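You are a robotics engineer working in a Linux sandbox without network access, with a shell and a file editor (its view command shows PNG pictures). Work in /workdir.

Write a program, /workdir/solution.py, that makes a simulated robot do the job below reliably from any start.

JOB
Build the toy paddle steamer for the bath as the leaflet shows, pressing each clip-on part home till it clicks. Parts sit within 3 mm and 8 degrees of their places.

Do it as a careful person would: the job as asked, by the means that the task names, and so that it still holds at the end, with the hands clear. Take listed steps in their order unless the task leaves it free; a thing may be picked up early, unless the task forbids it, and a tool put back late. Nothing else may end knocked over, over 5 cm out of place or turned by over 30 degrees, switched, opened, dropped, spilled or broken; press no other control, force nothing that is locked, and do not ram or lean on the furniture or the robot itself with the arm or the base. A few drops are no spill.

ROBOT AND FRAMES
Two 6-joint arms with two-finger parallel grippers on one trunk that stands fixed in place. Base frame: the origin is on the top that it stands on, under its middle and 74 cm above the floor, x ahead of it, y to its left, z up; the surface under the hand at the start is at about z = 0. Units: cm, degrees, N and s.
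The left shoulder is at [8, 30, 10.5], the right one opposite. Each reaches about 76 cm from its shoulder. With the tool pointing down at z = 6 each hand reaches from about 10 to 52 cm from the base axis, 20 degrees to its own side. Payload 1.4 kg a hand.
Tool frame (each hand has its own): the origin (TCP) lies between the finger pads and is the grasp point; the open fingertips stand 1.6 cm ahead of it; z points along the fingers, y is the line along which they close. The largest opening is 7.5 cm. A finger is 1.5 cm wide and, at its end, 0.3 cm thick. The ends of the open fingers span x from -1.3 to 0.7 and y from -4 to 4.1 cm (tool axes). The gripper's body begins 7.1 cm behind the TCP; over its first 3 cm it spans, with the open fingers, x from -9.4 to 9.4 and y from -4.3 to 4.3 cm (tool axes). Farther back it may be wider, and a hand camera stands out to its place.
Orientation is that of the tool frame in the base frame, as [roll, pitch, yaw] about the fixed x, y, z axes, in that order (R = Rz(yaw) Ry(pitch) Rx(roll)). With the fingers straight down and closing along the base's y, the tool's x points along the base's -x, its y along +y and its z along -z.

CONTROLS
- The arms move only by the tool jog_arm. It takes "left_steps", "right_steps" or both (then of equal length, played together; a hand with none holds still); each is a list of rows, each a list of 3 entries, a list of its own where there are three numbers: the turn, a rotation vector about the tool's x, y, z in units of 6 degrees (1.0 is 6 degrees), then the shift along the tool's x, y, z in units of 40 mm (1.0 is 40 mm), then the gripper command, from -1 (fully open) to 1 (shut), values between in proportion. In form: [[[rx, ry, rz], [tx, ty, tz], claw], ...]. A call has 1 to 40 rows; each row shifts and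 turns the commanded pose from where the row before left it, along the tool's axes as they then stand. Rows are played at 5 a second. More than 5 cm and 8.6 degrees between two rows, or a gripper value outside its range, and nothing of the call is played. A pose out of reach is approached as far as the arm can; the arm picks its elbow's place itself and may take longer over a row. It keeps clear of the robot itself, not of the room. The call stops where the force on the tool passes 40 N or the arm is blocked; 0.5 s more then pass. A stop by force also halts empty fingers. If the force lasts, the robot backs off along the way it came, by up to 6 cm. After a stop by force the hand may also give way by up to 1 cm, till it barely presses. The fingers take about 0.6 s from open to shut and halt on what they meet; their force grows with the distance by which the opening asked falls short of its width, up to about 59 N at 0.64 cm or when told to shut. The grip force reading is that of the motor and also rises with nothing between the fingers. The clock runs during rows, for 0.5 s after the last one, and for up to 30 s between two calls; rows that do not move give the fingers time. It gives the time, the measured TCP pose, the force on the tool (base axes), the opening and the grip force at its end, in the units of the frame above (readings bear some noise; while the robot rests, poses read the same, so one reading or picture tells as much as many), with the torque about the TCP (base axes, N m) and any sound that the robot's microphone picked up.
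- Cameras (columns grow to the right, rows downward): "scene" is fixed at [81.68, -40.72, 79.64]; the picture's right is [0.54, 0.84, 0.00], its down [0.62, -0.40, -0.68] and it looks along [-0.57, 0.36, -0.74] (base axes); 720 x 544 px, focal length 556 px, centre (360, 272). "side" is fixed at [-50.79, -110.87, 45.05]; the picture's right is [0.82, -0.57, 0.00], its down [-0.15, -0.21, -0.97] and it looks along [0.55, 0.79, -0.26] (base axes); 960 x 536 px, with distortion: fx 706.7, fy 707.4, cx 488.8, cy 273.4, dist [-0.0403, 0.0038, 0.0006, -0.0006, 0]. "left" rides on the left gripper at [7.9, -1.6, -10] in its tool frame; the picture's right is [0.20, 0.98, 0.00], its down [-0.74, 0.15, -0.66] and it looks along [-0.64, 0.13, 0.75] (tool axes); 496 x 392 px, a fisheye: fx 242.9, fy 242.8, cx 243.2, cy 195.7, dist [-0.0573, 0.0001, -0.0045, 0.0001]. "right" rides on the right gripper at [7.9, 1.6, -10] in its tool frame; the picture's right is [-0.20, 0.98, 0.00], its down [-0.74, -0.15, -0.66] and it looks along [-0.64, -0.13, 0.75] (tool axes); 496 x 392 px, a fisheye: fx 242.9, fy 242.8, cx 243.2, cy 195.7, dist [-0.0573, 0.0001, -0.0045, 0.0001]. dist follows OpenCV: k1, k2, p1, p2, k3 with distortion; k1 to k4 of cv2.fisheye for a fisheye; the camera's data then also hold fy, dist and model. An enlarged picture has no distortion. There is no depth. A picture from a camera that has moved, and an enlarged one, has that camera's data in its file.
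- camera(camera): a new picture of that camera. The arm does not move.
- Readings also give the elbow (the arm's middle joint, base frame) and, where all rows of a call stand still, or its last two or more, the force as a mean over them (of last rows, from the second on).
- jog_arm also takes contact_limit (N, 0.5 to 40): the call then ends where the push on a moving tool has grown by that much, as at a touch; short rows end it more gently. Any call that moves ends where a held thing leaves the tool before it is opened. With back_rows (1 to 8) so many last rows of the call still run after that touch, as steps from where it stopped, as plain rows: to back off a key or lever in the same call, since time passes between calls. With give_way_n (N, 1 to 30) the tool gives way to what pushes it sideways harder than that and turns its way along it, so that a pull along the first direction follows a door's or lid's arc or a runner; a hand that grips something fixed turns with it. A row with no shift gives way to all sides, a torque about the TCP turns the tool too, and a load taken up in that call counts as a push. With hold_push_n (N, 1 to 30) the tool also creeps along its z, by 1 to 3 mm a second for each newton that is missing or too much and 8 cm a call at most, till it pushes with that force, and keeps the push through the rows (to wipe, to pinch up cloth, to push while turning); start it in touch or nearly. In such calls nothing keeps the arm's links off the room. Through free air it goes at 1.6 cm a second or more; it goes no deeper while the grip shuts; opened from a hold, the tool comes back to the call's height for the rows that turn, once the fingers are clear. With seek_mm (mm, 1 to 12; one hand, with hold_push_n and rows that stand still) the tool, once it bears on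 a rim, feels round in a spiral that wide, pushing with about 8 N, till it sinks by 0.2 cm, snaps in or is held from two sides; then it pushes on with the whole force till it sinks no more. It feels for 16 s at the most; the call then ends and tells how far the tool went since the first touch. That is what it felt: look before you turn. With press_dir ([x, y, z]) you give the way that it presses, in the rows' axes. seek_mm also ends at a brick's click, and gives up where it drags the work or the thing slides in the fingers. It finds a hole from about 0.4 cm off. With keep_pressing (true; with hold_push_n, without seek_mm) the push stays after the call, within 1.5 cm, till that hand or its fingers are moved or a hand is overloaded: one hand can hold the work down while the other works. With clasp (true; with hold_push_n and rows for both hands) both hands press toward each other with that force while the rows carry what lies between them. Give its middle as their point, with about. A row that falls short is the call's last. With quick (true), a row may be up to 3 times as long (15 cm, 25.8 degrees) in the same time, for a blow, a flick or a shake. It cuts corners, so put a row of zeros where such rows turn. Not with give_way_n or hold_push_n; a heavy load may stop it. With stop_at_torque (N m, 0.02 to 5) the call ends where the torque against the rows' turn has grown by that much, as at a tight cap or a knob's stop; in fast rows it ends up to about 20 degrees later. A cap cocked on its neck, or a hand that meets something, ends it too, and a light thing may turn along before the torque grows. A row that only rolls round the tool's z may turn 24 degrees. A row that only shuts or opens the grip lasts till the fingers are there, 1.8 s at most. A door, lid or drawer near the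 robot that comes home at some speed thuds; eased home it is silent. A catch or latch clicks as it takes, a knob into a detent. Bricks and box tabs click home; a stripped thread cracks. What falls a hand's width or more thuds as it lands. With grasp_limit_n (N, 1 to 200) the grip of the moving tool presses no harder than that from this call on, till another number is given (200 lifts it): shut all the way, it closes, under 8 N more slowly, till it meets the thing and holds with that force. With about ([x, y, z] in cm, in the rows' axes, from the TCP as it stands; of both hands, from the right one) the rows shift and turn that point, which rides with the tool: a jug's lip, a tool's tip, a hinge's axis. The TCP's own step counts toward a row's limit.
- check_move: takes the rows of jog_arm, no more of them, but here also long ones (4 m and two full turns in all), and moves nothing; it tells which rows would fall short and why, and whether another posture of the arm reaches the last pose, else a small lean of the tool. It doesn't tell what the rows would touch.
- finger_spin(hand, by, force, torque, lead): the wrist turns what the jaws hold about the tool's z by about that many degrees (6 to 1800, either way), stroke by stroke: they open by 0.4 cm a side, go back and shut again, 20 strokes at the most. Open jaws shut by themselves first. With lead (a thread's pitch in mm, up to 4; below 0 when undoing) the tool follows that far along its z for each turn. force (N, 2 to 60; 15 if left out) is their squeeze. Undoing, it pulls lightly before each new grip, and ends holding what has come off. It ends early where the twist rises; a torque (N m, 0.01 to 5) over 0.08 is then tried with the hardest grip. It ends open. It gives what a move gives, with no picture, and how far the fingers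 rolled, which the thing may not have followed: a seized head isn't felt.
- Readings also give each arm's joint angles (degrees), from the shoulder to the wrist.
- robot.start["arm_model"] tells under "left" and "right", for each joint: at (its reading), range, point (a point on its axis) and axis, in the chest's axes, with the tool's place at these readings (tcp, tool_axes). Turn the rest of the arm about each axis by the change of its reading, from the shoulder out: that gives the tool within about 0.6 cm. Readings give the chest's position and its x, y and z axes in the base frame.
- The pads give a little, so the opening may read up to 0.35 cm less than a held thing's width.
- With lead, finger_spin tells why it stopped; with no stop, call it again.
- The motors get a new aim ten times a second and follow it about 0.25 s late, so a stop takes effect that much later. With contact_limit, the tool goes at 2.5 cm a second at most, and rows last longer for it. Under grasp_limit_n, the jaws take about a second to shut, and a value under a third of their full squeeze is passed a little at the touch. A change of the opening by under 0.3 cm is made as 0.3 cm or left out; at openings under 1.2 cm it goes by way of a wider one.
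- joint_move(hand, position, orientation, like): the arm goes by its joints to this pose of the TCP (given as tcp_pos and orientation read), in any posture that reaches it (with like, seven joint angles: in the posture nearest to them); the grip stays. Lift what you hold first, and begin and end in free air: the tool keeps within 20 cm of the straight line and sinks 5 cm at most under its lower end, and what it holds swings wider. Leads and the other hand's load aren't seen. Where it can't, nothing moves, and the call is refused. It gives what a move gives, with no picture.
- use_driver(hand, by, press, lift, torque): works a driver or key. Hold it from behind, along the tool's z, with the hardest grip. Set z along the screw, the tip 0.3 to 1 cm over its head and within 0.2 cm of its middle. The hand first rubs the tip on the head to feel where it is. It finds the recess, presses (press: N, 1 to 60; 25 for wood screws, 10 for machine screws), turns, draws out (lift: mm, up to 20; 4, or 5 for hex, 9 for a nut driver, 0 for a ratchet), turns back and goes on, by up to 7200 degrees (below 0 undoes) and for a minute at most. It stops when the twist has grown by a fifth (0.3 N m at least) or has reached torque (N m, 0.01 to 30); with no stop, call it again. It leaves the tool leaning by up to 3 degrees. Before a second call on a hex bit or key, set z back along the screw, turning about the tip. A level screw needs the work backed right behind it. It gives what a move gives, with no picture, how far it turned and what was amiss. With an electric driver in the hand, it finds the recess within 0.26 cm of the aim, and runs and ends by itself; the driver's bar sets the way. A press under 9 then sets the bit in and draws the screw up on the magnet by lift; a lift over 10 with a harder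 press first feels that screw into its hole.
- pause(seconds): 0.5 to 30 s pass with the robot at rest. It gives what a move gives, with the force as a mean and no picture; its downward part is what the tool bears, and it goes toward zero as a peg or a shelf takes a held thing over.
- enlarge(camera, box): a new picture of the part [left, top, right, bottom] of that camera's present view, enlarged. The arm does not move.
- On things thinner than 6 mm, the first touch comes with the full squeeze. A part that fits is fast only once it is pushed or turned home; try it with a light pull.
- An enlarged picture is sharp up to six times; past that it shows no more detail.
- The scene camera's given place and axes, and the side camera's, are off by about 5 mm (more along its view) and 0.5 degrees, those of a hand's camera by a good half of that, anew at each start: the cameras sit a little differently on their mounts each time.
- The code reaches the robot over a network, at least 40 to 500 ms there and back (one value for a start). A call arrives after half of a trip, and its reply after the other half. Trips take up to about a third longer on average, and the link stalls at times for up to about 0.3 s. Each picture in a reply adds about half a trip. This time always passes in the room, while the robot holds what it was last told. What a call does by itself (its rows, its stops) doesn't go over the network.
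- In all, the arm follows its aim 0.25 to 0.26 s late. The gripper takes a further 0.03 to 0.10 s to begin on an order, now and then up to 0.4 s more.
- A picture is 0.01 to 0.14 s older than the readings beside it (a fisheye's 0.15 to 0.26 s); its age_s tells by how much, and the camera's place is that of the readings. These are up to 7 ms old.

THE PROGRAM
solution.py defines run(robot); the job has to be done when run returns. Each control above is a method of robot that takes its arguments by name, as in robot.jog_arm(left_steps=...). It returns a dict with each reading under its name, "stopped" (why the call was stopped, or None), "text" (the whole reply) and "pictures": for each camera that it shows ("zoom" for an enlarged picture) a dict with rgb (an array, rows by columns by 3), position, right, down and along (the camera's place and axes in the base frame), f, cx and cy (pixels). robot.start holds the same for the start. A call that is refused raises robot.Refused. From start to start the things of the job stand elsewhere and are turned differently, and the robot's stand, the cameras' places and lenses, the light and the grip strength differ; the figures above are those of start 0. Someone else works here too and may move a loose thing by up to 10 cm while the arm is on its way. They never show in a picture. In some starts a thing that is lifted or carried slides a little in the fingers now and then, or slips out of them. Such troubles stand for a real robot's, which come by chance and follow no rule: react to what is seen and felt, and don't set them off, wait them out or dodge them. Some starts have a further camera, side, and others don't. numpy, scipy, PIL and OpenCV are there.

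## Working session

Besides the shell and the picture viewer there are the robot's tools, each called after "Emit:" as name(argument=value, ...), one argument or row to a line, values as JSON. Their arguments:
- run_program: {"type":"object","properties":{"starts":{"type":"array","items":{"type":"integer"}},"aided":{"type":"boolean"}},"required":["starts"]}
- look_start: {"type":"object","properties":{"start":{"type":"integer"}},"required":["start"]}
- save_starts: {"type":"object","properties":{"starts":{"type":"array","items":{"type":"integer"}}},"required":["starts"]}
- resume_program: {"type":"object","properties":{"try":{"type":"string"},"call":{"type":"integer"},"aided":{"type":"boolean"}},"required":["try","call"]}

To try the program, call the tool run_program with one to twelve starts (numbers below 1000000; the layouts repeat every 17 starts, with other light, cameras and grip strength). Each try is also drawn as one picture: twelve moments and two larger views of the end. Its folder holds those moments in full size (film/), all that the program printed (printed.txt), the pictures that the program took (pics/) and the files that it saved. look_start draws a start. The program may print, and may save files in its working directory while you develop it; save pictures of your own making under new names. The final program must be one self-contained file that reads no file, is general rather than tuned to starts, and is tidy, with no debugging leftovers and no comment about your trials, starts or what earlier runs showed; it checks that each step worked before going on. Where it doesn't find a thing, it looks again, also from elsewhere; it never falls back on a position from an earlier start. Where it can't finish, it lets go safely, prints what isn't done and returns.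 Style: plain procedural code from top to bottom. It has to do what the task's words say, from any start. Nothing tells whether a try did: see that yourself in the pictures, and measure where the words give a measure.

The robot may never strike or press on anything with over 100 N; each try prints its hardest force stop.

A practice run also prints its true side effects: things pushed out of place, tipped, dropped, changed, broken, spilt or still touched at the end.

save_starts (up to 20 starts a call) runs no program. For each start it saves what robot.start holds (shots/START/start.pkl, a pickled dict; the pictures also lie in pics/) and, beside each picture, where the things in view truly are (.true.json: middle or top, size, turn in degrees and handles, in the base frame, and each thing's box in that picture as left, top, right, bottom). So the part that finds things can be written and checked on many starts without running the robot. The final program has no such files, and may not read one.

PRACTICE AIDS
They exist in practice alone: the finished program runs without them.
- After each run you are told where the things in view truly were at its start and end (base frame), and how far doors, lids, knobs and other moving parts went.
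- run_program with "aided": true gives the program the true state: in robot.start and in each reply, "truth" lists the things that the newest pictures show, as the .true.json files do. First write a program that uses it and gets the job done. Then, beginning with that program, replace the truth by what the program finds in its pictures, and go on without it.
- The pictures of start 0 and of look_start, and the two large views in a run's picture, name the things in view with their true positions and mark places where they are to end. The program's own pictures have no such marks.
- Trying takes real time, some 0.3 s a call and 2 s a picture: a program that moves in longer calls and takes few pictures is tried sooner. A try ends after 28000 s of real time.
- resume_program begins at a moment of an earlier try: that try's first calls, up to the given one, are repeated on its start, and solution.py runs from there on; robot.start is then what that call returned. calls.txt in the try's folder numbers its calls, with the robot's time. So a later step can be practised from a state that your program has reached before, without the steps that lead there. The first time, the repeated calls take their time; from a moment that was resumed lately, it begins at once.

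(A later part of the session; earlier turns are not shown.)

Emit:
run_program(
  starts=[562,587,608,627,645,649,668,688,697,716,742,760],
)

```text
start 562: the program ran to its end; ended at 1534 s after 1150 calls; force stops 0; side effects: none; picture: runs/038_start562/film.png
truly, at the start (base frame, cm): ballast weight middle [53.1, 30.9, 1.6], turned 6.0 degrees; clockwork motor middle [45.8, 34.0, 3.2], turned -34.0 degrees; paddle shaft middle [36.5, 11.6, 3.5], turned 64.0 degrees; boat deck middle [28.6, -7.5, 2.5], turned -90.0 degrees; life ring middle [24.3, 10.4, 1.3], turned 78.0 degrees; life ring middle [23.7, 34.9, 0.4], turned 81.0 degrees; cargo barrel middle [45.7, 24.6, 2.2], turned -96.0 degrees; lookout basket middle [29.3, 26.6, 1.7], turned 14.0 degrees; winding knob middle [38.7, 25.1, 1.5], turned -37.0 degrees; boat cabin middle [47.4, -30.0, 2.9], turned -90.0 degrees; paddle guard middle [32.1, -31.6, 2.1], turned -136.0 degrees; boat funnel middle [40.8, -23.1, 1.9], turned 90.0 degrees; paddle guard middle [16.1, -12.7, 1.2], turned -92.0 degrees; boat funnel middle [48.3, -50.5, 1.0], turned 79.0 degrees; wheelhouse middle [42.3, -47.0, 2.1], turned 29.0 degrees; wheelhouse roof middle [31.2, -24.0, 1.7], turned 91.0 degrees
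truly, at the end (base frame, cm): ballast weight middle [42.6, -11.0, 2.6], turned -90.0 degrees; clockwork motor middle [42.5, -0.6, 4.1], turned -90.0 degrees; paddle shaft middle [42.6, -7.0, 4.0], turned 90.0 degrees; boat deck middle [42.4, -7.5, 5.7], turned -90.0 degrees; life ring middle [48.0, -7.0, 7.8], turned 14.0 degrees; life ring middle [37.0, -7.1, 7.8], turned -98.0 degrees; cargo barrel middle [37.4, -23.3, 1.8], turned 178.0 degrees; lookout basket middle [42.5, -16.9, 11.6], turned -110.0 degrees; winding knob middle [42.5, -0.6, 7.1], turned 92.0 degrees; boat cabin middle [42.4, -7.9, 7.3], turned -90.0 degrees; paddle guard middle [36.9, -7.0, 6.8], turned -90.0 degrees; boat funnel middle [42.4, -4.6, 10.6], turned 125.0 degrees; paddle guard middle [47.9, -7.0, 6.8], turned -90.0 degrees; boat funnel middle [42.4, -7.6, 10.6], turned -51.0 degrees; wheelhouse middle [42.5, -11.0, 9.8], turned 91.0 degrees; wheelhouse roof middle [42.5, -11.0, 11.5], turned -39.0 degrees

start 587: the program ran to its end; ended at 1959 s after 1185 calls; force stops 0; side effects: none; picture: runs/038_start587/film.png
truly, at the start (base frame, cm): ballast weight middle [44.2, 25.6, 2.1], turned -36.0 degrees; clockwork motor middle [47.3, 19.3, 3.6], turned 0.0 degrees; paddle shaft middle [43.4, 13.4, 3.5], turned -90.0 degrees; boat deck middle [25.9, -1.9, 2.5], turned 104.0 degrees; life ring middle [22.0, 19.4, 1.3], turned -152.0 degrees; life ring middle [12.5, 15.4, 0.4], turned 138.0 degrees; cargo barrel middle [36.6, 27.4, 2.2], turned -66.0 degrees; lookout basket middle [27.9, 23.8, 1.7], turned -173.0 degrees; winding knob middle [35.5, 31.7, 1.5], turned 74.0 degrees; boat cabin middle [47.4, -30.0, 2.9], turned -90.0 degrees;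 paddle guard middle [32.6, -33.4, 2.1], turned 66.0 degrees; boat funnel middle [42.7, -25.5, 1.9], turned -5.0 degrees; paddle guard middle [20.6, -34.6, 1.9], turned 67.0 degrees; boat funnel middle [31.7, -21.7, 1.9], turned -72.0 degrees; wheelhouse middle [49.9, -43.7, 2.4], turned 64.0 degrees; wheelhouse roof middle [42.0, -43.0, 1.7], turned -116.0 degrees
truly, at the end (base frame, cm): ballast weight middle [42.5, -11.1, 2.6], turned -90.0 degrees; clockwork motor middle [42.5, -0.7, 4.1], turned -90.0 degrees; paddle shaft middle [42.5, -7.1, 4.0], turned -90.0 degrees; boat deck middle [42.5, -7.6, 5.7], turned -90.0 degrees; life ring middle [37.1, -7.1, 7.8], turned -106.0 degrees; life ring middle [48.0, -7.1, 7.8], turned 69.0 degrees; cargo barrel middle [42.6, -14.5, 6.6], turned 176.0 degrees; lookout basket middle [42.4, -17.0, 11.6], turned -166.0 degrees; winding knob middle [42.5, -0.7, 7.1], turned 95.0 degrees; boat cabin middle [42.5, -8.0, 7.3], turned -90.0 degrees; paddle guard middle [37.0, -7.1, 6.8], turned 90.0 degrees; boat funnel middle [42.5, -7.7, 10.6], turned 173.0 degrees; paddle guard middle [48.0, -7.1, 6.8], turned 90.0 degrees; boat funnel middle [42.5, -4.7, 10.6], turned 99.0 degrees; wheelhouse middle [42.5, -11.1, 9.8], turned 90.0 degrees; wheelhouse roof middle [42.5, -11.1, 11.5], turned 87.0 degrees

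start 608: the program ran to its end; ended at 1701 s after 1219 calls; force stops 0; side effects: none; picture: runs/038_start608/film.png
truly, at the start (base frame, cm): ballast weight middle [47.7, 10.2, 2.1], turned -95.0 degrees; clockwork motor middle [41.4, 21.3, 3.6], turned 84.0 degrees; paddle shaft middle [38.6, 5.4, 3.5], turned -12.0 degrees; boat deck middle [21.9, -17.0, 1.7], turned 179.0 degrees; life ring middle [14.1, 12.4, 0.4], turned -175.0 degrees; life ring middle [26.0, 15.5, 1.3], turned -178.0 degrees; cargo barrel middle [36.5, 19.7, 2.2], turned 179.0 degrees; lookout basket middle [25.5, 25.8, 0.8], turned -100.0 degrees; winding knob middle [45.5, 22.7, 0.9], turned 97.0 degrees; boat cabin middle [47.4, -40.0, 2.9], turned -90.0 degrees; paddle guard middle [31.4, -39.5, 2.4], turned -90.0 degrees; boat funnel middle [42.3, -36.9, 1.9], turned 26.0 degrees; paddle guard middle [29.7, -55.5, 2.1], turned 11.0 degrees; boat funnel middle [36.2, -45.6, 1.9], turned -45.0 degrees; wheelhouse middle [36.5, -36.7, 2.4], turned 40.0 degrees; wheelhouse roof middle [38.2, -55.7, 1.7], turned -112.0 degrees
truly, at the end (base frame, cm): ballast weight middle [42.4, -21.0, 2.6], turned -179.0 degrees; clockwork motor middle [42.5, -10.6, 4.1], turned 90.0 degrees; paddle shaft middle [42.5, -17.1, 4.0], turned -90.0 degrees; boat deck middle [42.5, -17.6, 5.7], turned -90.0 degrees; life ring middle [48.1, -17.1, 7.8], turned 105.0 degrees; life ring middle [37.1, -17.1, 7.8], turned 149.0 degrees; cargo barrel middle [42.6, -24.5, 6.6], turned 41.0 degrees; lookout basket middle [42.5, -27.1, 11.6], turned 68.0 degrees; winding knob middle [42.5, -10.6, 7.1], turned 94.0 degrees; boat cabin middle [42.5, -18.0, 7.3], turned -90.0 degrees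; paddle guard middle [48.0, -17.1, 6.8], turned -90.0 degrees; boat funnel middle [42.5, -14.7, 10.6], turned 158.0 degrees; paddle guard middle [37.0, -17.1, 6.8], turned 90.0 degrees; boat funnel middle [42.5, -17.7, 10.6], turned 112.0 degrees; wheelhouse middle [42.5, -21.1, 9.8], turned 90.0 degrees; wheelhouse roof middle [42.5, -21.1, 11.5], turned -147.0 degrees

start 627: the program ran to its end; ended at 1586 s after 1169 calls; force stops 0; side effects: none; picture: runs/038_start627/film.png
truly, at the start (base frame, cm): ballast weight middle [42.8, 26.9, 2.1], turned 99.0 degrees; clockwork motor middle [45.9, 32.2, 3.6], turned 171.0 degrees; paddle shaft middle [43.4, 18.4, 3.5], turned -90.0 degrees; boat deck middle [21.8, -3.6, 1.9], turned 175.0 degrees; life ring middle [14.8, 41.9, 0.4], turned 15.0 degrees; life ring middle [30.8, 14.9, 1.3], turned 43.0 degrees; cargo barrel middle [47.3, 39.3, 0.8], turned 18.0 degrees; lookout basket middle [18.4, 17.9, 0.8], turned 17.0 degrees; winding knob middle [41.0, 35.6, 1.5], turned 153.0 degrees; boat cabin middle [46.6, -26.1, 2.9], turned -58.0 degrees; paddle guard middle [31.4, -24.5, 2.4], turned -90.0 degrees; boat funnel middle [52.5, -14.5, 1.0], turned -1.0 degrees; paddle guard middle [23.2, -27.1, 2.1], turned 12.0 degrees; boat funnel middle [46.4, -39.6, 1.9], turned 92.0 degrees; wheelhouse middle [42.2, -42.7, 2.0], turned -173.0 degrees; wheelhouse roof middle [52.0, -36.3, 1.5], turned -159.0 degrees
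truly, at the end (base frame, cm): ballast weight middle [42.5, -6.0, 2.6], turned 90.0 degrees; clockwork motor middle [42.5, 4.4, 4.1], turned 90.0 degrees; paddle shaft middle [42.5, -2.1, 4.0], turned -90.0 degrees; boat deck middle [42.5, -2.5, 5.7], turned -90.0 degrees; life ring middle [37.1, -2.0, 7.8], turned -152.0 degrees; life ring middle [48.1, -1.9, 7.8], turned 0.0 degrees; cargo barrel middle [42.5, -9.4, 6.6], turned 170.0 degrees; lookout basket middle [42.4, -12.0, 11.6], turned -148.0 degrees; winding knob middle [42.5, 4.4, 7.1], turned 90.0 degrees; boat cabin middle [42.5, -2.9, 7.3], turned -90.0 degrees; paddle guard middle [48.0, -2.0, 6.8], turned -90.0 degrees; boat funnel middle [42.5, -2.6, 10.6], turned -38.0 degrees; paddle guard middle [37.0, -2.0, 6.8], turned 90.0 degrees; boat funnel middle [42.5, 0.4, 10.6], turned 54.0 degrees; wheelhouse middle [42.5, -6.0, 9.8], turned -90.0 degrees; wheelhouse roof middle [42.5, -6.0, 11.5], turned -68.0 degrees

start 645: the program ran to its end; ended at 1690 s after 1173 calls; force stops 0; side effects: none; picture: runs/038_start645/film.png
truly, at the start (base frame, cm): ballast weight middle [46.9, 31.2, 2.1], turned -149.0 degrees; clockwork motor middle [34.2, 23.9, 3.6], turned 46.0 degrees; paddle shaft middle [43.4, 13.4, 3.5], turned -90.0 degrees; boat deck middle [28.6, -7.5, 2.5], turned -90.0 degrees; life ring middle [21.4, 31.8, 1.0], turned -136.0 degrees; life ring middle [22.1, 24.6, 1.3], turned -179.0 degrees; cargo barrel middle [52.5, 32.6, 1.3], turned 136.0 degrees; lookout basket middle [13.0, 18.8, 0.8], turned -13.0 degrees; winding knob middle [43.4, 25.2, 1.5], turned -6.0 degrees; boat cabin middle [47.4, -30.0, 2.9], turned -90.0 degrees; paddle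 guard middle [34.8, -47.5, 1.8], turned -93.0 degrees; boat funnel middle [49.8, -19.5, 1.9], turned 31.0 degrees; paddle guard middle [14.9, -20.0, 1.2], turned -31.0 degrees; boat funnel middle [50.1, -45.1, 1.9], turned 130.0 degrees; wheelhouse middle [32.6, -32.7, 2.4], turned 2.0 degrees; wheelhouse roof middle [34.0, -26.5, 1.7], turned -95.0 degrees
truly, at the end (base frame, cm): ballast weight middle [42.6, -11.1, 2.6], turned 90.0 degrees; clockwork motor middle [42.5, -0.7, 4.1], turned -89.0 degrees; paddle shaft middle [42.5, -7.0, 4.0], turned -90.0 degrees; boat deck middle [42.6, -7.5, 5.7], turned -90.0 degrees; life ring middle [48.1, -7.0, 7.8], turned -34.0 degrees; life ring middle [37.1, -7.1, 7.8], turned 92.0 degrees; cargo barrel middle [42.5, -14.5, 6.6], turned 31.0 degrees; lookout basket middle [42.5, -17.0, 11.6], turned 145.0 degrees; winding knob middle [42.5, -0.7, 7.1], turned 91.0 degrees; boat cabin middle [42.6, -7.9, 7.3], turned -90.0 degrees; paddle guard middle [48.1, -7.0, 6.8], turned 90.0 degrees; boat funnel middle [42.5, -4.6, 10.6], turned 124.0 degrees; paddle guard middle [37.1, -7.0, 6.8], turned 90.0 degrees; boat funnel middle [42.6, -7.6, 10.6], turned 173.0 degrees; wheelhouse middle [42.6, -11.0, 9.8], turned 90.0 degrees; wheelhouse roof middle [42.6, -11.0, 11.5], turned -99.0 degrees

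start 649: the program ran to its end; ended at 2501 s after 1313 calls; force stops 0; side effects: none; picture: runs/038_start649/film.png
truly, at the start (base frame, cm): ballast weight middle [38.9, 33.0, 2.1], turned 57.0 degrees; clockwork motor middle [53.8, 27.6, 3.1], turned 14.0 degrees; paddle shaft middle [35.8, 14.9, 3.5], turned -98.0 degrees; boat deck middle [28.6, -2.5, 2.5], turned -90.0 degrees; life ring middle [31.0, 33.5, 1.3], turned -64.0 degrees; life ring middle [28.9, 26.5, 1.3], turned -120.0 degrees; cargo barrel middle [45.6, 21.9, 2.2], turned 139.0 degrees; lookout basket middle [15.4, 16.1, 0.8], turned -97.0 degrees; winding knob middle [43.9, 28.3, 1.5], turned 51.0 degrees; boat cabin middle [47.4, -25.0, 2.9], turned -90.0 degrees; paddle guard middle [31.4, -24.5, 2.4], turned -90.0 degrees; boat funnel middle [39.4, -22.0, 3.2], turned -90.0 degrees; paddle guard middle [23.9, -39.0, 2.1], turned 22.0 degrees; boat funnel middle [36.2, -34.1, 1.9], turned 70.0 degrees; wheelhouse middle [53.0, -26.6, 1.5], turned -176.0 degrees; wheelhouse roof middle [41.3, -36.4, 1.7], turned 101.0 degrees
truly, at the end (base frame, cm): ballast weight middle [42.5, -6.2, 2.6], turned 90.0 degrees; clockwork motor middle [42.4, 4.3, 4.1], turned -90.0 degrees; paddle shaft middle [42.5, -2.1, 4.0], turned -90.0 degrees; boat deck middle [42.5, -2.7, 5.7], turned -90.0 degrees; life ring middle [37.0, -2.2, 7.8], turned -153.0 degrees; life ring middle [48.0, -2.2, 7.8], turned -62.0 degrees; cargo barrel middle [42.5, -9.6, 6.6], turned 35.0 degrees; lookout basket middle [42.4, -12.1, 11.6], turned 175.0 degrees; winding knob middle [42.4, 4.3, 7.1], turned 92.0 degrees; boat cabin middle [42.5, -3.1, 7.3], turned -89.0 degrees; paddle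 guard middle [48.0, -2.1, 6.8], turned -90.0 degrees; boat funnel middle [42.5, -2.8, 10.6], turned -37.0 degrees; paddle guard middle [37.0, -2.2, 6.8], turned 90.0 degrees; boat funnel middle [42.4, 0.2, 10.6], turned 128.0 degrees; wheelhouse middle [42.5, -6.2, 9.8], turned -88.0 degrees; wheelhouse roof middle [42.5, -6.2, 11.5], turned -153.0 degrees

start 668: the program ran to its end; ended at 2482 s after 1537 calls; force stops 0; side effects: none; picture: runs/038_start668/film.png
truly, at the start (base frame, cm): ballast weight middle [50.5, 44.9, 1.3], turned 90.0 degrees; clockwork motor middle [35.9, 37.5, 3.6], turned -28.0 degrees; paddle shaft middle [43.4, 23.4, 3.5], turned -90.0 degrees; boat deck middle [20.6, 2.1, 1.6], turned -169.0 degrees; life ring middle [29.9, 19.7, 1.3], turned -135.0 degrees; life ring middle [32.4, 45.9, 0.4], turned 63.0 degrees; cargo barrel middle [50.1, 34.2, 2.2], turned -108.0 degrees; lookout basket middle [19.9, 18.1, 0.8], turned 86.0 degrees; winding knob middle [43.3, 38.9, 1.5], turned 175.0 degrees; boat cabin middle [40.3, -23.6, 2.9], turned -46.0 degrees; paddle guard middle [30.4, -11.8, 2.1], turned -173.0 degrees; boat funnel middle [41.2, -14.8, 1.9], turned 23.0 degrees; paddle guard middle [15.3, -14.1, 1.2], turned -172.0 degrees; boat funnel middle [34.3, -39.0, 1.0], turned -101.0 degrees; wheelhouse middle [52.8, -28.9, 1.5], turned 2.0 degrees; wheelhouse roof middle [44.0, -36.6, 1.5], turned 76.0 degrees
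truly, at the end (base frame, cm): ballast weight middle [49.3, 0.6, 2.6], turned 90.0 degrees; clockwork motor middle [49.3, 10.9, 4.1], turned -90.0 degrees; paddle shaft middle [49.4, 4.6, 4.0], turned -90.0 degrees; boat deck middle [49.3, 4.1, 5.7], turned -90.0 degrees; life ring middle [54.8, 4.6, 7.8], turned -137.0 degrees; life ring middle [43.8, 4.5, 7.8], turned -167.0 degrees; cargo barrel middle [49.3, -2.9, 6.6], turned 161.0 degrees; lookout basket middle [49.4, -5.3, 11.6], turned 7.0 degrees; winding knob middle [49.3, 10.9, 7.1], turned 92.0 degrees; boat cabin middle [49.3, 3.7, 7.3], turned -89.0 degrees; paddle guard middle [43.8, 4.5, 6.8], turned 90.0 degrees; boat funnel middle [49.2, 7.0, 10.6], turned 127.0 degrees; paddle guard middle [54.8, 4.6, 6.8], turned 90.0 degrees; boat funnel middle [49.3, 4.0, 10.6], turned 37.0 degrees; wheelhouse middle [49.3, 0.6, 9.8], turned 91.0 degrees; wheelhouse roof middle [49.3, 0.6, 11.5], turned 131.0 degrees
Broken off: the board is not where it was

start 688: the program ran to its end; ended at 1684 s after 1175 calls; force stops 0; side effects: none; picture: runs/038_start688/film.png
truly, at the start (base frame, cm): ballast weight middle [44.3, 24.9, 2.1], turned 60.0 degrees; clockwork motor middle [53.8, 25.0, 2.7], turned -103.0 degrees; paddle shaft middle [43.4, 13.4, 3.5], turned -90.0 degrees; boat deck middle [22.1, -4.1, 1.7], turned 148.0 degrees; life ring middle [21.0, 6.4, 1.1], turned 143.0 degrees; life ring middle [28.1, 34.8, 0.4], turned 142.0 degrees; cargo barrel middle [39.9, 23.3, 2.2], turned -176.0 degrees; lookout basket middle [19.8, 31.3, 0.8], turned 180.0 degrees; winding knob middle [50.2, 34.2, 0.6], turned -30.0 degrees; boat cabin middle [37.4, -39.8, 2.9],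 turned 89.0 degrees; paddle guard middle [31.4, -29.5, 2.4], turned -90.0 degrees; boat funnel middle [39.4, -27.0, 3.2], turned -90.0 degrees; paddle guard middle [21.9, -24.2, 2.1], turned -66.0 degrees; boat funnel middle [36.5, -31.6, 1.9], turned -4.0 degrees; wheelhouse middle [50.0, -38.0, 2.4], turned 106.0 degrees; wheelhouse roof middle [50.0, -46.8, 1.4], turned 178.0 degrees
truly, at the end (base frame, cm): ballast weight middle [42.5, -10.9, 2.6], turned 90.0 degrees; clockwork motor middle [42.4, -0.6, 4.1], turned -90.0 degrees; paddle shaft middle [42.4, -7.0, 4.0], turned -89.0 degrees; boat deck middle [42.4, -7.5, 5.7], turned -90.0 degrees; life ring middle [47.9, -7.0, 7.8], turned 69.0 degrees; life ring middle [37.0, -7.1, 7.8], turned 41.0 degrees; cargo barrel middle [42.5, -14.5, 6.6], turned 70.0 degrees; lookout basket middle [42.5, -17.0, 11.6], turned -36.0 degrees; winding knob middle [42.4, -0.6, 7.1], turned 92.0 degrees; boat cabin middle [42.4, -7.9, 7.3], turned -89.0 degrees; paddle guard middle [47.9, -7.0, 6.8], turned -90.0 degrees; boat funnel middle [42.4, -7.6, 10.6], turned -53.0 degrees; paddle guard middle [36.9, -7.1, 6.8], turned 90.0 degrees; boat funnel middle [42.4, -4.6, 10.6], turned 174.0 degrees; wheelhouse middle [42.5, -11.0, 9.8], turned 91.0 degrees; wheelhouse roof middle [42.5, -11.0, 11.5], turned -14.0 degrees

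start 697: the program ran to its end; ended at 1894 s after 1387 calls; force stops 0; side effects: none; picture: runs/038_start697/film.png
truly, at the start (base frame, cm): ballast weight middle [45.0, 27.9, 2.1], turned 72.0 degrees; clockwork motor middle [39.2, 23.4, 3.6], turned 88.0 degrees; paddle shaft middle [38.4, 13.4, 3.5], turned -90.0 degrees; boat deck middle [16.9, -7.8, 1.9], turned -97.0 degrees; life ring middle [15.2, 23.1, 0.4], turned 155.0 degrees; life ring middle [19.9, 8.4, 1.3], turned 30.0 degrees; cargo barrel middle [38.0, 33.7, 0.8], turned 1.0 degrees; lookout basket middle [10.6, 14.1, 0.8], turned -42.0 degrees; winding knob middle [34.3, 22.8, 1.5], turned 138.0 degrees; boat cabin middle [40.0, -31.1, 2.9], turned -90.0 degrees; paddle guard middle [26.4, -29.5, 2.4], turned -90.0 degrees; boat funnel middle [43.5, -23.3, 1.9], turned 44.0 degrees; paddle guard middle [20.5, -36.0, 2.1], turned 71.0 degrees; boat funnel middle [45.8, -36.0, 1.8], turned -117.0 degrees; wheelhouse middle [24.9, -49.4, 1.3], turned 92.0 degrees; wheelhouse roof middle [31.4, -46.8, 1.4], turned -131.0 degrees
truly, at the end (base frame, cm): ballast weight middle [37.6, -11.0, 2.6], turned 0.0 degrees; clockwork motor middle [37.5, -0.5, 4.1], turned 91.0 degrees; paddle shaft middle [37.4, -7.0, 4.0], turned -90.0 degrees; boat deck middle [37.4, -7.5, 5.7], turned -90.0 degrees; life ring middle [31.9, -7.1, 7.8], turned -13.0 degrees; life ring middle [42.9, -7.0, 7.8], turned -17.0 degrees; cargo barrel middle [37.4, -14.5, 6.6], turned -87.0 degrees; lookout basket middle [37.5, -16.9, 11.6], turned -116.0 degrees; winding knob middle [37.5, -0.5, 7.1], turned 91.0 degrees; boat cabin middle [37.4, -7.9, 7.3], turned -90.0 degrees; paddle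 guard middle [42.9, -7.0, 6.8], turned -90.0 degrees; boat funnel middle [37.4, -4.6, 10.6], turned 133.0 degrees; paddle guard middle [31.9, -7.0, 6.8], turned 90.0 degrees; boat funnel middle [37.4, -7.6, 10.6], turned 128.0 degrees; wheelhouse middle [37.4, -11.0, 9.8], turned 90.0 degrees; wheelhouse roof middle [37.4, -11.0, 11.5], turned 37.0 degrees

start 716: the program ran to its end; ended at 2032 s after 1320 calls; force stops 1, the hardest at 46 N; side effects: none; picture: runs/038_start716/film.png
truly, at the start (base frame, cm): ballast weight middle [36.2, 13.4, 2.1], turned -67.0 degrees; clockwork motor middle [46.0, 23.6, 3.2], turned -37.0 degrees; paddle shaft middle [43.4, 3.4, 3.5], turned -90.0 degrees; boat deck middle [28.6, -17.5, 2.5], turned -90.0 degrees; life ring middle [21.0, 18.2, 1.1], turned -104.0 degrees; life ring middle [22.3, 3.1, 1.3], turned -160.0 degrees; cargo barrel middle [45.8, 10.8, 2.2], turned -62.0 degrees; lookout basket middle [29.6, -1.3, 1.7], turned -46.0 degrees; winding knob middle [52.4, 8.8, 0.8], turned -38.0 degrees; boat cabin middle [47.2, -43.9, 2.9], turned 7.0 degrees; paddle guard middle [31.8, -42.2, 2.1], turned 51.0 degrees; boat funnel middle [40.8, -32.7, 1.9], turned 82.0 degrees; paddle guard middle [21.3, -41.9, 2.1], turned 146.0 degrees; boat funnel middle [38.9, -46.9, 1.9], turned 19.0 degrees; wheelhouse middle [50.8, -53.3, 2.4], turned 91.0 degrees; wheelhouse roof middle [37.4, -55.2, 1.7], turned 143.0 degrees
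truly, at the end (base frame, cm): ballast weight middle [42.5, -21.0, 2.6], turned 0.0 degrees; clockwork motor middle [42.5, -10.6, 4.1], turned -90.0 degrees; paddle shaft middle [42.6, -16.9, 4.0], turned -91.0 degrees; boat deck middle [42.5, -17.5, 5.7], turned -90.0 degrees; life ring middle [37.0, -17.0, 7.8], turned 37.0 degrees; life ring middle [48.0, -17.0, 7.8], turned 138.0 degrees; cargo barrel middle [42.5, -24.4, 6.6], turned 177.0 degrees; lookout basket middle [42.5, -27.0, 11.6], turned -138.0 degrees; winding knob middle [42.5, -10.6, 7.1], turned 92.0 degrees; boat cabin middle [42.5, -17.9, 7.3], turned -90.0 degrees; paddle guard middle [37.0, -17.0, 6.8], turned 90.0 degrees; boat funnel middle [42.5, -17.6, 10.6], turned 157.0 degrees; paddle guard middle [48.0, -16.9, 6.8], turned -90.0 degrees; boat funnel middle [42.4, -14.6, 10.6], turned 107.0 degrees; wheelhouse middle [42.5, -21.0, 9.8], turned 91.0 degrees; wheelhouse roof middle [42.5, -21.0, 11.5], turned 109.0 degrees

start 742: the program ran to its end; ended at 1888 s after 1258 calls; force stops 0; side effects: none; picture: runs/038_start742/film.png
truly, at the start (base frame, cm): ballast weight middle [40.2, 34.9, 1.3], turned -114.0 degrees; clockwork motor middle [48.2, 34.3, 3.0], turned 149.0 degrees; paddle shaft middle [43.4, 13.4, 3.5], turned -90.0 degrees; boat deck middle [23.7, -7.9, 2.0], turned 178.0 degrees; life ring middle [25.3, 7.5, 1.3], turned -24.0 degrees; life ring middle [30.5, 32.4, 1.1], turned 147.0 degrees; cargo barrel middle [50.9, 25.4, 2.2], turned -157.0 degrees; lookout basket middle [9.1, 4.3, 0.8], turned 166.0 degrees; winding knob middle [38.7, 28.7, 1.5], turned -169.0 degrees; boat cabin middle [40.2, -42.0, 2.9], turned -69.0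 degrees; paddle guard middle [31.4, -29.5, 2.4], turned -90.0 degrees; boat funnel middle [51.2, -12.5, 1.8], turned 90.0 degrees; paddle guard middle [23.1, -38.3, 2.1], turned -45.0 degrees; boat funnel middle [30.5, -17.3, 1.9], turned 126.0 degrees; wheelhouse middle [37.3, -27.3, 2.4], turned -160.0 degrees; wheelhouse roof middle [50.6, -46.9, 1.4], turned -13.0 degrees
truly, at the end (base frame, cm): ballast weight middle [42.5, -11.1, 2.6], turned -90.0 degrees; clockwork motor middle [42.4, -0.7, 4.1], turned 91.0 degrees; paddle shaft middle [42.5, -7.1, 4.0], turned -90.0 degrees; boat deck middle [42.4, -7.6, 5.7], turned -90.0 degrees; life ring middle [47.9, -7.1, 7.8], turned -53.0 degrees; life ring middle [36.9, -7.1, 7.8], turned 68.0 degrees; cargo barrel middle [42.5, -14.6, 6.6], turned 128.0 degrees; lookout basket middle [42.4, -17.0, 11.6], turned -64.0 degrees; winding knob middle [42.4, -0.7, 7.1], turned 91.0 degrees; boat cabin middle [42.4, -8.0, 7.3], turned -90.0 degrees; paddle guard middle [47.9, -7.1, 6.8], turned -90.0 degrees; boat funnel middle [42.4, -4.7, 10.6], turned 53.0 degrees; paddle guard middle [36.9, -7.1, 6.8], turned 90.0 degrees; boat funnel middle [42.4, -7.7, 10.6], turned 173.0 degrees; wheelhouse middle [42.4, -11.1, 9.8], turned -90.0 degrees; wheelhouse roof middle [42.4, -11.1, 11.5], turned 164.0 degrees

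start 760: the program ran to its end; ended at 1928 s after 1265 calls; force stops 0; side effects: none; picture: runs/038_start760/film.png
truly, at the start (base frame, cm): ballast weight middle [38.5, 43.2, 1.7], turned -149.0 degrees; clockwork motor middle [53.3, 30.3, 3.2], turned 139.0 degrees; paddle shaft middle [43.4, 23.4, 3.5], turned -90.0 degrees; boat deck middle [23.4, 7.6, 2.1], turned -6.0 degrees; life ring middle [20.7, 20.6, 0.9], turned 154.0 degrees; life ring middle [20.0, 29.0, 0.4], turned -150.0 degrees; cargo barrel middle [34.5, 40.9, 2.2], turned 167.0 degrees; lookout basket middle [14.2, 19.9, 0.8], turned 7.0 degrees; winding knob middle [44.7, 31.5, 1.5], turned -117.0 degrees; boat cabin middle [49.9, -22.3, 2.9], turned -2.0 degrees; paddle guard middle [31.4, -19.5, 2.4], turned -90.0 degrees; boat funnel middle [39.2, -13.8, 1.9], turned 134.0 degrees; paddle guard middle [20.2, -18.8, 1.8], turned 43.0 degrees; boat funnel middle [35.6, -19.6, 1.9], turned 131.0 degrees; wheelhouse middle [41.1, -37.0, 2.1], turned -173.0 degrees; wheelhouse roof middle [48.4, -28.6, 1.7], turned -83.0 degrees
truly, at the end (base frame, cm): ballast weight middle [42.5, -1.1, 2.6], turned 90.0 degrees; clockwork motor middle [42.4, 9.3, 4.1], turned 90.0 degrees; paddle shaft middle [42.5, 3.0, 4.0], turned -90.0 degrees; boat deck middle [42.5, 2.5, 5.7], turned -90.0 degrees; life ring middle [47.9, 3.0, 7.8], turned -127.0 degrees; life ring middle [37.0, 3.0, 7.8], turned 142.0 degrees; cargo barrel middle [42.5, -4.4, 6.6], turned 69.0 degrees; lookout basket middle [42.5, -7.0, 11.6], turned -41.0 degrees; winding knob middle [42.4, 9.3, 7.1], turned 89.0 degrees; boat cabin middle [42.5, 2.1, 7.3], turned -90.0 degrees; paddle guard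 middle [48.0, 3.0, 6.8], turned 90.0 degrees; boat funnel middle [42.5, 5.4, 10.6], turned 53.0 degrees; paddle guard middle [37.0, 3.0, 6.8], turned 90.0 degrees; boat funnel middle [42.5, 2.4, 10.6], turned 173.0 degrees; wheelhouse middle [42.5, -1.0, 9.8], turned -89.0 degrees; wheelhouse roof middle [42.5, -1.0, 11.5], turned -1.0 degrees
```

```bash
cd /workdir && ls STOP 2>/dev/null; python sm.py 038 2>&1 | cut -c1-220 | head -150
```

```text
== 038_start562
   253 deck: P4 g S on? OK
   365 lantern: P11 P7s g P4 g SNAP on? OK
   527 knob: P11s P8 pflag5s g P8 g SNAP on? OK
   679 guard: P7s P7s g STOP@718 LOST-guar P7s P3 g PB P7s P3 g m m SNAP on? OK
   858 guard: P6s g P2 g m m SNAP on? OK
   1039 funnel: P10 P3 g m S SNAP on? OK
   1214 ring: P5 SLIP g on? OK
   1326 basket: P5s g P3 g on? OK
   1472 look_over: on? on? on?
== 038_start587
   323 ballast: P5 g m on? OK
   467 deck: P4 g S on? OK
   601 lantern: P7s BLK P7s g P4 g SNAP on? OK
   804 knob: P11s P11s P11s P11s g P8 g SNAP on? OK
   925 cabin: P2 LOST-cabi P2 g SNAP on? OK
   1222 funnel: P6s P7s g P3 P7s g m SNAP on? OK
   1365 funnel: P7s g P4 g SNAP on? OK
   1489 ring: P5 P5 na P5 P5 na P5 P5 SLIP g on? OK
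   1629 roof: P2 LOST-roof P4 g SNAP on? OK
   1903 look_over: on? on? on?
== 038_start608
   170 ballast: P5s g SLIP cut DROP LOST-ball P3 g on? OK
   330 deck: P3 g S m S on? OK
   583 knob: P15s P15s g P8 g SNAP on? OK
   827 guard: P9s g P6s g P2 g SNAP on? OK
   1019 funnel: P4 P3 g m SNAP on? OK
   1082 funnel: P4 g m S SNAP on? OK
   1160 ring: P4 P4 LOST-ring P4 P4 g on? OK
   1281 roof: P4 g m SNAP on? OK
   1352 basket: P5s g P2 g on? OK
   1467 flag: P18s P18s g P14s P14s g m on? on? P4 g SNAP on? OK
   1649 look_over: on? on? on?
== 038_start627
   97 motor: pfunn7s g P2 g on? OK
   282 deck: P4 g S on? OK
   384 lantern: P7s g P4 g SNAP on? OK
   478 barrel: P5s g P2 g on? OK
   580 knob: P12s P12s P12s g P7 g SNAP on? OK
   797 guard: P6s g P2 g SNAP on? OK
   999 funnel: P6s g P3 g SNAP on? OK
   1114 ring: P5 P6 g on? on? OK
   1184 ring: P4 g m on? OK
   1243 roof: P5 g m S m PB P7 g SNAP on? OK
   1404 basket: P3 BLK P4 g on? OK
   1523 look_over: on? on? on?
== 038_start645
   189 ballast: P5 g m on? OK
   338 deck: P3 g S on? OK
   462 lantern: P6 P7s g P4 g SNAP on? OK
   577 barrel: P5 g m on? OK
   776 guard: P10s P7s g P10s P3 g m SNAP on? OK
   901 guard: P9s g P6s g P2 g SNAP on? OK
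   1157 funnel: P5 g m S SNAP on? OK
   1490 flag: P14s P14s g m on? on? P3 g SNAP on? OK
   1641 look_over: on? on? on?
== 038_start649
   421 deck: P4 g S on? OK
   653 barrel: P3 g m S m S m PB P3 g m S m S m PB P3 g on? OK
   1142 knob: P12s P12s P12s P12s g P8 g SNAP on? OK
   1374 guard: P3 P8s g m S SNAP on? OK
   1488 guard: P7s g P2 g SNAP on? OK
   1628 wheelhouse: P3 g m SNAP on? OK
   1782 funnel: P4 g m SNAP on? OK
   2196 flag: P17s P17s g P13s P13s g on? on? P3 g SNAP on? OK
   2425 look_over: on? on? on?
== 038_start668
   285 ballast: P8s g P6s g P3 g on? OK
   519 deck: P4 g CRASH LOST-lant LOST-whee LOST-ring LOST-roof PB LOST-deck PUSH PUSH
   672 look_over: on? on? on? on?
   871 deck: P5 g S on? on? OK
   1007 lantern: P8s g P4 g SNAP on? OK
   1114 barrel: P4 g m on? OK
   1191 knob: P12s P12s g P8 g SNAP on? OK
   1305 cabin: P5s g P3 g SNAP on? OK
   1426 guard: P9s P9s P9s P8s g P9s P4 g SNAP on? OK
   1572 guard: P7s g P2 g m SNAP on? OK
   1755 funnel: P5 P4 g m S SNAP on? OK
   1842 funnel: P7 g m SNAP on? OK
   1993 ring: P4 BLK P4 g on? OK
   2133 basket: P4 P3 g S oor on? OK
   2207 flag: P20s P20s g P15s P15s g on? on? P4 g SNAP on? OK
   2411 look_over: on? on? on?
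== 038_start688
   239 shaft: P3 g m m on? OK
   340 deck: P4 g S m S on? OK
   483 lantern: P7 g m S m SNAP on? OK
   641 knob: P11s P11s g P8 g SNAP on? OK
   872 guard: P9s g P6s g P2 g SNAP on? OK
   1195 ring: P4 P9s SLIP g on? OK
   1311 roof: P3 g m S SNAP on? OK
   1397 basket: P5s g P3 g on? OK
   1509 flag: P15s P15s g on? on? P4 g SNAP on? OK
   1635 look_over: on? on? on?
== 038_start697
   285 deck: P3 g S m S m S m PB
   429 look_over: on? on? on? pdeck5 g S m on? OK
   646 barrel: P5s g P2 g on? OK
   744 knob: P8 g m S m S SNAP on? OK
   988 guard: P6s g P2 g SNAP on? OK
   1078 wheelhouse: P6s g P4s g P2 g SNAP on? OK
   1367 ring: NP NP PUSH P5 g on? OK
   1473 roof: P3 g on? PRESS SNAP on? OK
   1560 basket: P2 oor P3 g on? OK
   1629 flag: P16s P16s g P12s P12s g m on? on? P3 g SNAP on? OK
   1834 look_over: on? on? on?
== 038_start716
   193 motor: P4 g m on? OK
   383 deck: P3 g S m S m S m S on? OK
   526 mast: P2 g m S m SNAP on? OK
   623 lantern: P4 g m S SNAP on? OK
   783 knob: P26s P26s P26s g P9 g m S m S SNAP on? OK
   1042 guard: P7s P10 g P2 P10 g SNAP on? OK
   1158 guard: P9 g m STOP@1217 S m PB P9 g on? PRESS SNAP on? OK
   1412 funnel: P3 P6 g m SNAP on? OK
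   1484 funnel: P6 g m S SNAP on? OK
   1565 ring: P4 P4 na BLK P4 P4 na P4 P4 g on? OK
   1823 flag: P18s P18s g P13s P13s g on? P4 g SNAP on? OK
   1981 look_over: on? on? on?
== 038_start742
   232 motor: pdeck6s g pfunn6s g P3 g on? OK
   388 ballast: P8s g P6s g P3 g m on? OK
   639 deck: P3 g S on? OK
   763 lantern: P3 g m S SNAP on? OK
   895 knob: P8 g m S m S SNAP on? OK
   1028 cabin: P3s g P2 g SNAP on? OK
   1212 guard: P6s g P2 g SNAP on? OK
   1368 funnel: P3 P5 g m SNAP on? OK
   1440 funnel: P4 g m SNAP on? OK
   1838 look_over: on? on? on?
== 038_start760
   129 motor: pdeck7s g P3 g on? OK
   336 deck: P4 g S on? OK
   566 knob: P9s g on? P2 g SNAP on? OK
   669 cabin: P4s g P2 g SNAP on? OK
   867 guard: P6s g P2 g SNAP on? OK
   1039 funnel: P4 P6s g m SNAP on? OK
   1116 funnel: P6s g P3 g m S SNAP on? OK
   1245 ring: P4 SLIP g on? OK
   1301 ring: NP NP PUSH P5 P4 P5 g on? OK
   1571 flag: P18s P18s g P14s P14s P18s P18s g P15s P15s g m on? on? P3 g SNAP on? OK
   1880 look_over: on? on? on?
```

```bash
cd /workdir && grep -n "barrel\|STEP" runs/038_start562/log.txt | cut -c1-200 | tail -70; cat runs/038_start562/printed.txt
```

```text
83:  26.1 #32 c10 candidate barrel share 0.51
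84:  26.1 #33 c10    rested barrel 0.10 0.83 free 0.84 depth 0.63%
85:  26.1 #33 c10 identify [46.85 25.22  1.5 ] [('barrel', '0.73')]
86:  26.1 #33 c10    pic 22 barrel_0.73
192:  99.1 #82 c19 STEP 0 motor rss ['205796', '146836']
265: 151.8 #126 c23 STEP 1 ballast rss ['205796', '189208']
344: 208.1 #174 c26 STEP 2 shaft rss ['206892', '189212']
415: 253.3 #215 c30 STEP 3 deck rss ['206892', '189212']
495: 317.1 #260 c34 STEP 4 mast rss ['206892', '189212']
562: 365.1 #302 c36 STEP 5 lantern rss ['206892', '189212']
601: 417.1 #330 c44 refit barrel support 0.81 n 475 [-0.97  0.19 -0.  ] [0.11 0.12 0.21]
602: 417.1 #330 c44    pic 138 refit_barrel
603: 417.1 #330 c44    rested barrel 0.10 0.78 free 0.81 depth 1.56%
682: 479.0 #381 c47 STEP 6 barrel rss ['206892', '189920']
683: 479.0 #381 c48 plan barrel take 0.69 (best 0.65) put 3.88 total 4.57 (seat best 1.34) h 0 g 707 1.70 end 0 1 [ 41.58 -14.28   5.26] 1.00
689: 488.2 #387 c48 refit barrel support 0.80 n 676 [ 0.17 -0.6  -0.  ] [-0.07 -0.1  -0.01]
690: 488.2 #387 c48    pic 156 refit_barrel
691: 488.2 #387 c48    rested barrel 0.10 0.79 free 0.80 depth 0.51%
693: 491.2 #389 c48 refit barrel support 0.76 n 750 [ 0.34 -0.35  0.  ] [ 0.   -0.06 -0.08]
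694: 491.2 #389 c48    pic 157 refit_barrel
695: 491.2 #389 c48    rested barrel 0.10 0.76 free 0.76 depth -0.37%
701: 498.0 #396 c48 refit barrel support 0.78 n 592 [-0.21  0.28 -0.  ] [0.09 0.03 0.08]
702: 498.0 #396 c48    pic 158 refit_barrel
710: 504.4 #400 c49 refit barrel support 0.82 n 587 [-0.14 -0.25 -0.  ] [ 0.02 -0.03 -0.01]
711: 504.4 #400 c49    pic 160 refit_barrel
729: 517.7 #411 c50 refit barrel support 0.82 n 491 [-0.08 -0.2  -0.  ] [ 0.03 -0.06 -0.02]
730: 517.7 #411 c50    pic 164 refit_barrel
737: 524.3 #416 c50 refit barrel support 0.81 n 510 [-0.03  0.28 -0.  ] [ 0.   -0.03 -0.01]
738: 524.3 #416 c50    pic 166 refit_barrel
745: 527.8 #421 c51 refit barrel support 0.79 n 660 [-0.27  0.25 -0.  ] [-0.03  0.09 -0.  ]
746: 527.8 #421 c51    pic 169 refit_barrel
747: 527.8 #421 c51 IS ON? barrel 0.80 free 0.79 colour 0.89 [-0.26  0.15 -0.  ] [-0.03  0.07 -0.01] True False
748: 527.8 #421 c51 RESULT barrel True fast False 2
750: 527.8 #421 c51 STEP 7 knob rss ['206892', '191880']
852: 620.5 #488 c61 STEP 8 cabin rss ['207016', '184680']
924: 679.7 #530 c65 STEP 9 guard rss ['207016', '184680']
1204: 858.8 #660 c82 STEP 10 guard rss ['207760', '190464']
1447: 992.2 #766 c92 STEP 11 wheelhouse rss ['207760', '190464']
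1529:1039.4 #803 c95 STEP 12 funnel rss ['207760', '190464']
1647:1108.6 #852 c101 STEP 13 funnel rss ['207760', '190656']
1737:1165.8 #892 c106 STEP 14 ring rss ['207760', '190656']
1828:1214.7 #931 c111 STEP 15 ring rss ['207760', '190656']
1920:1267.3 #972 c114 STEP 16 roof rss ['207760', '190656']
2013:1326.3 #1013 c117 STEP 17 basket rss ['207760', '190656']
2172:1424.4 #1087 c122 STEP 18 flag rss ['207760', '190656']
2260:1472.0 #1126 c125 STEP 19 look_over
2268:1479.2 #1131 c126 refit barrel support 0.33 n 659 [-0.16 -0.51 -0.  ] [-0.79  0.21  0.4 ]
2269:1479.2 #1131 c126    pic 403 refit_barrel
2270:1479.2 #1131 c126 IS ON? barrel 0.19 free 0.00 colour 0.72 [0.36 0.15 0.  ] [-0.03  0.05  0.13] True False
```

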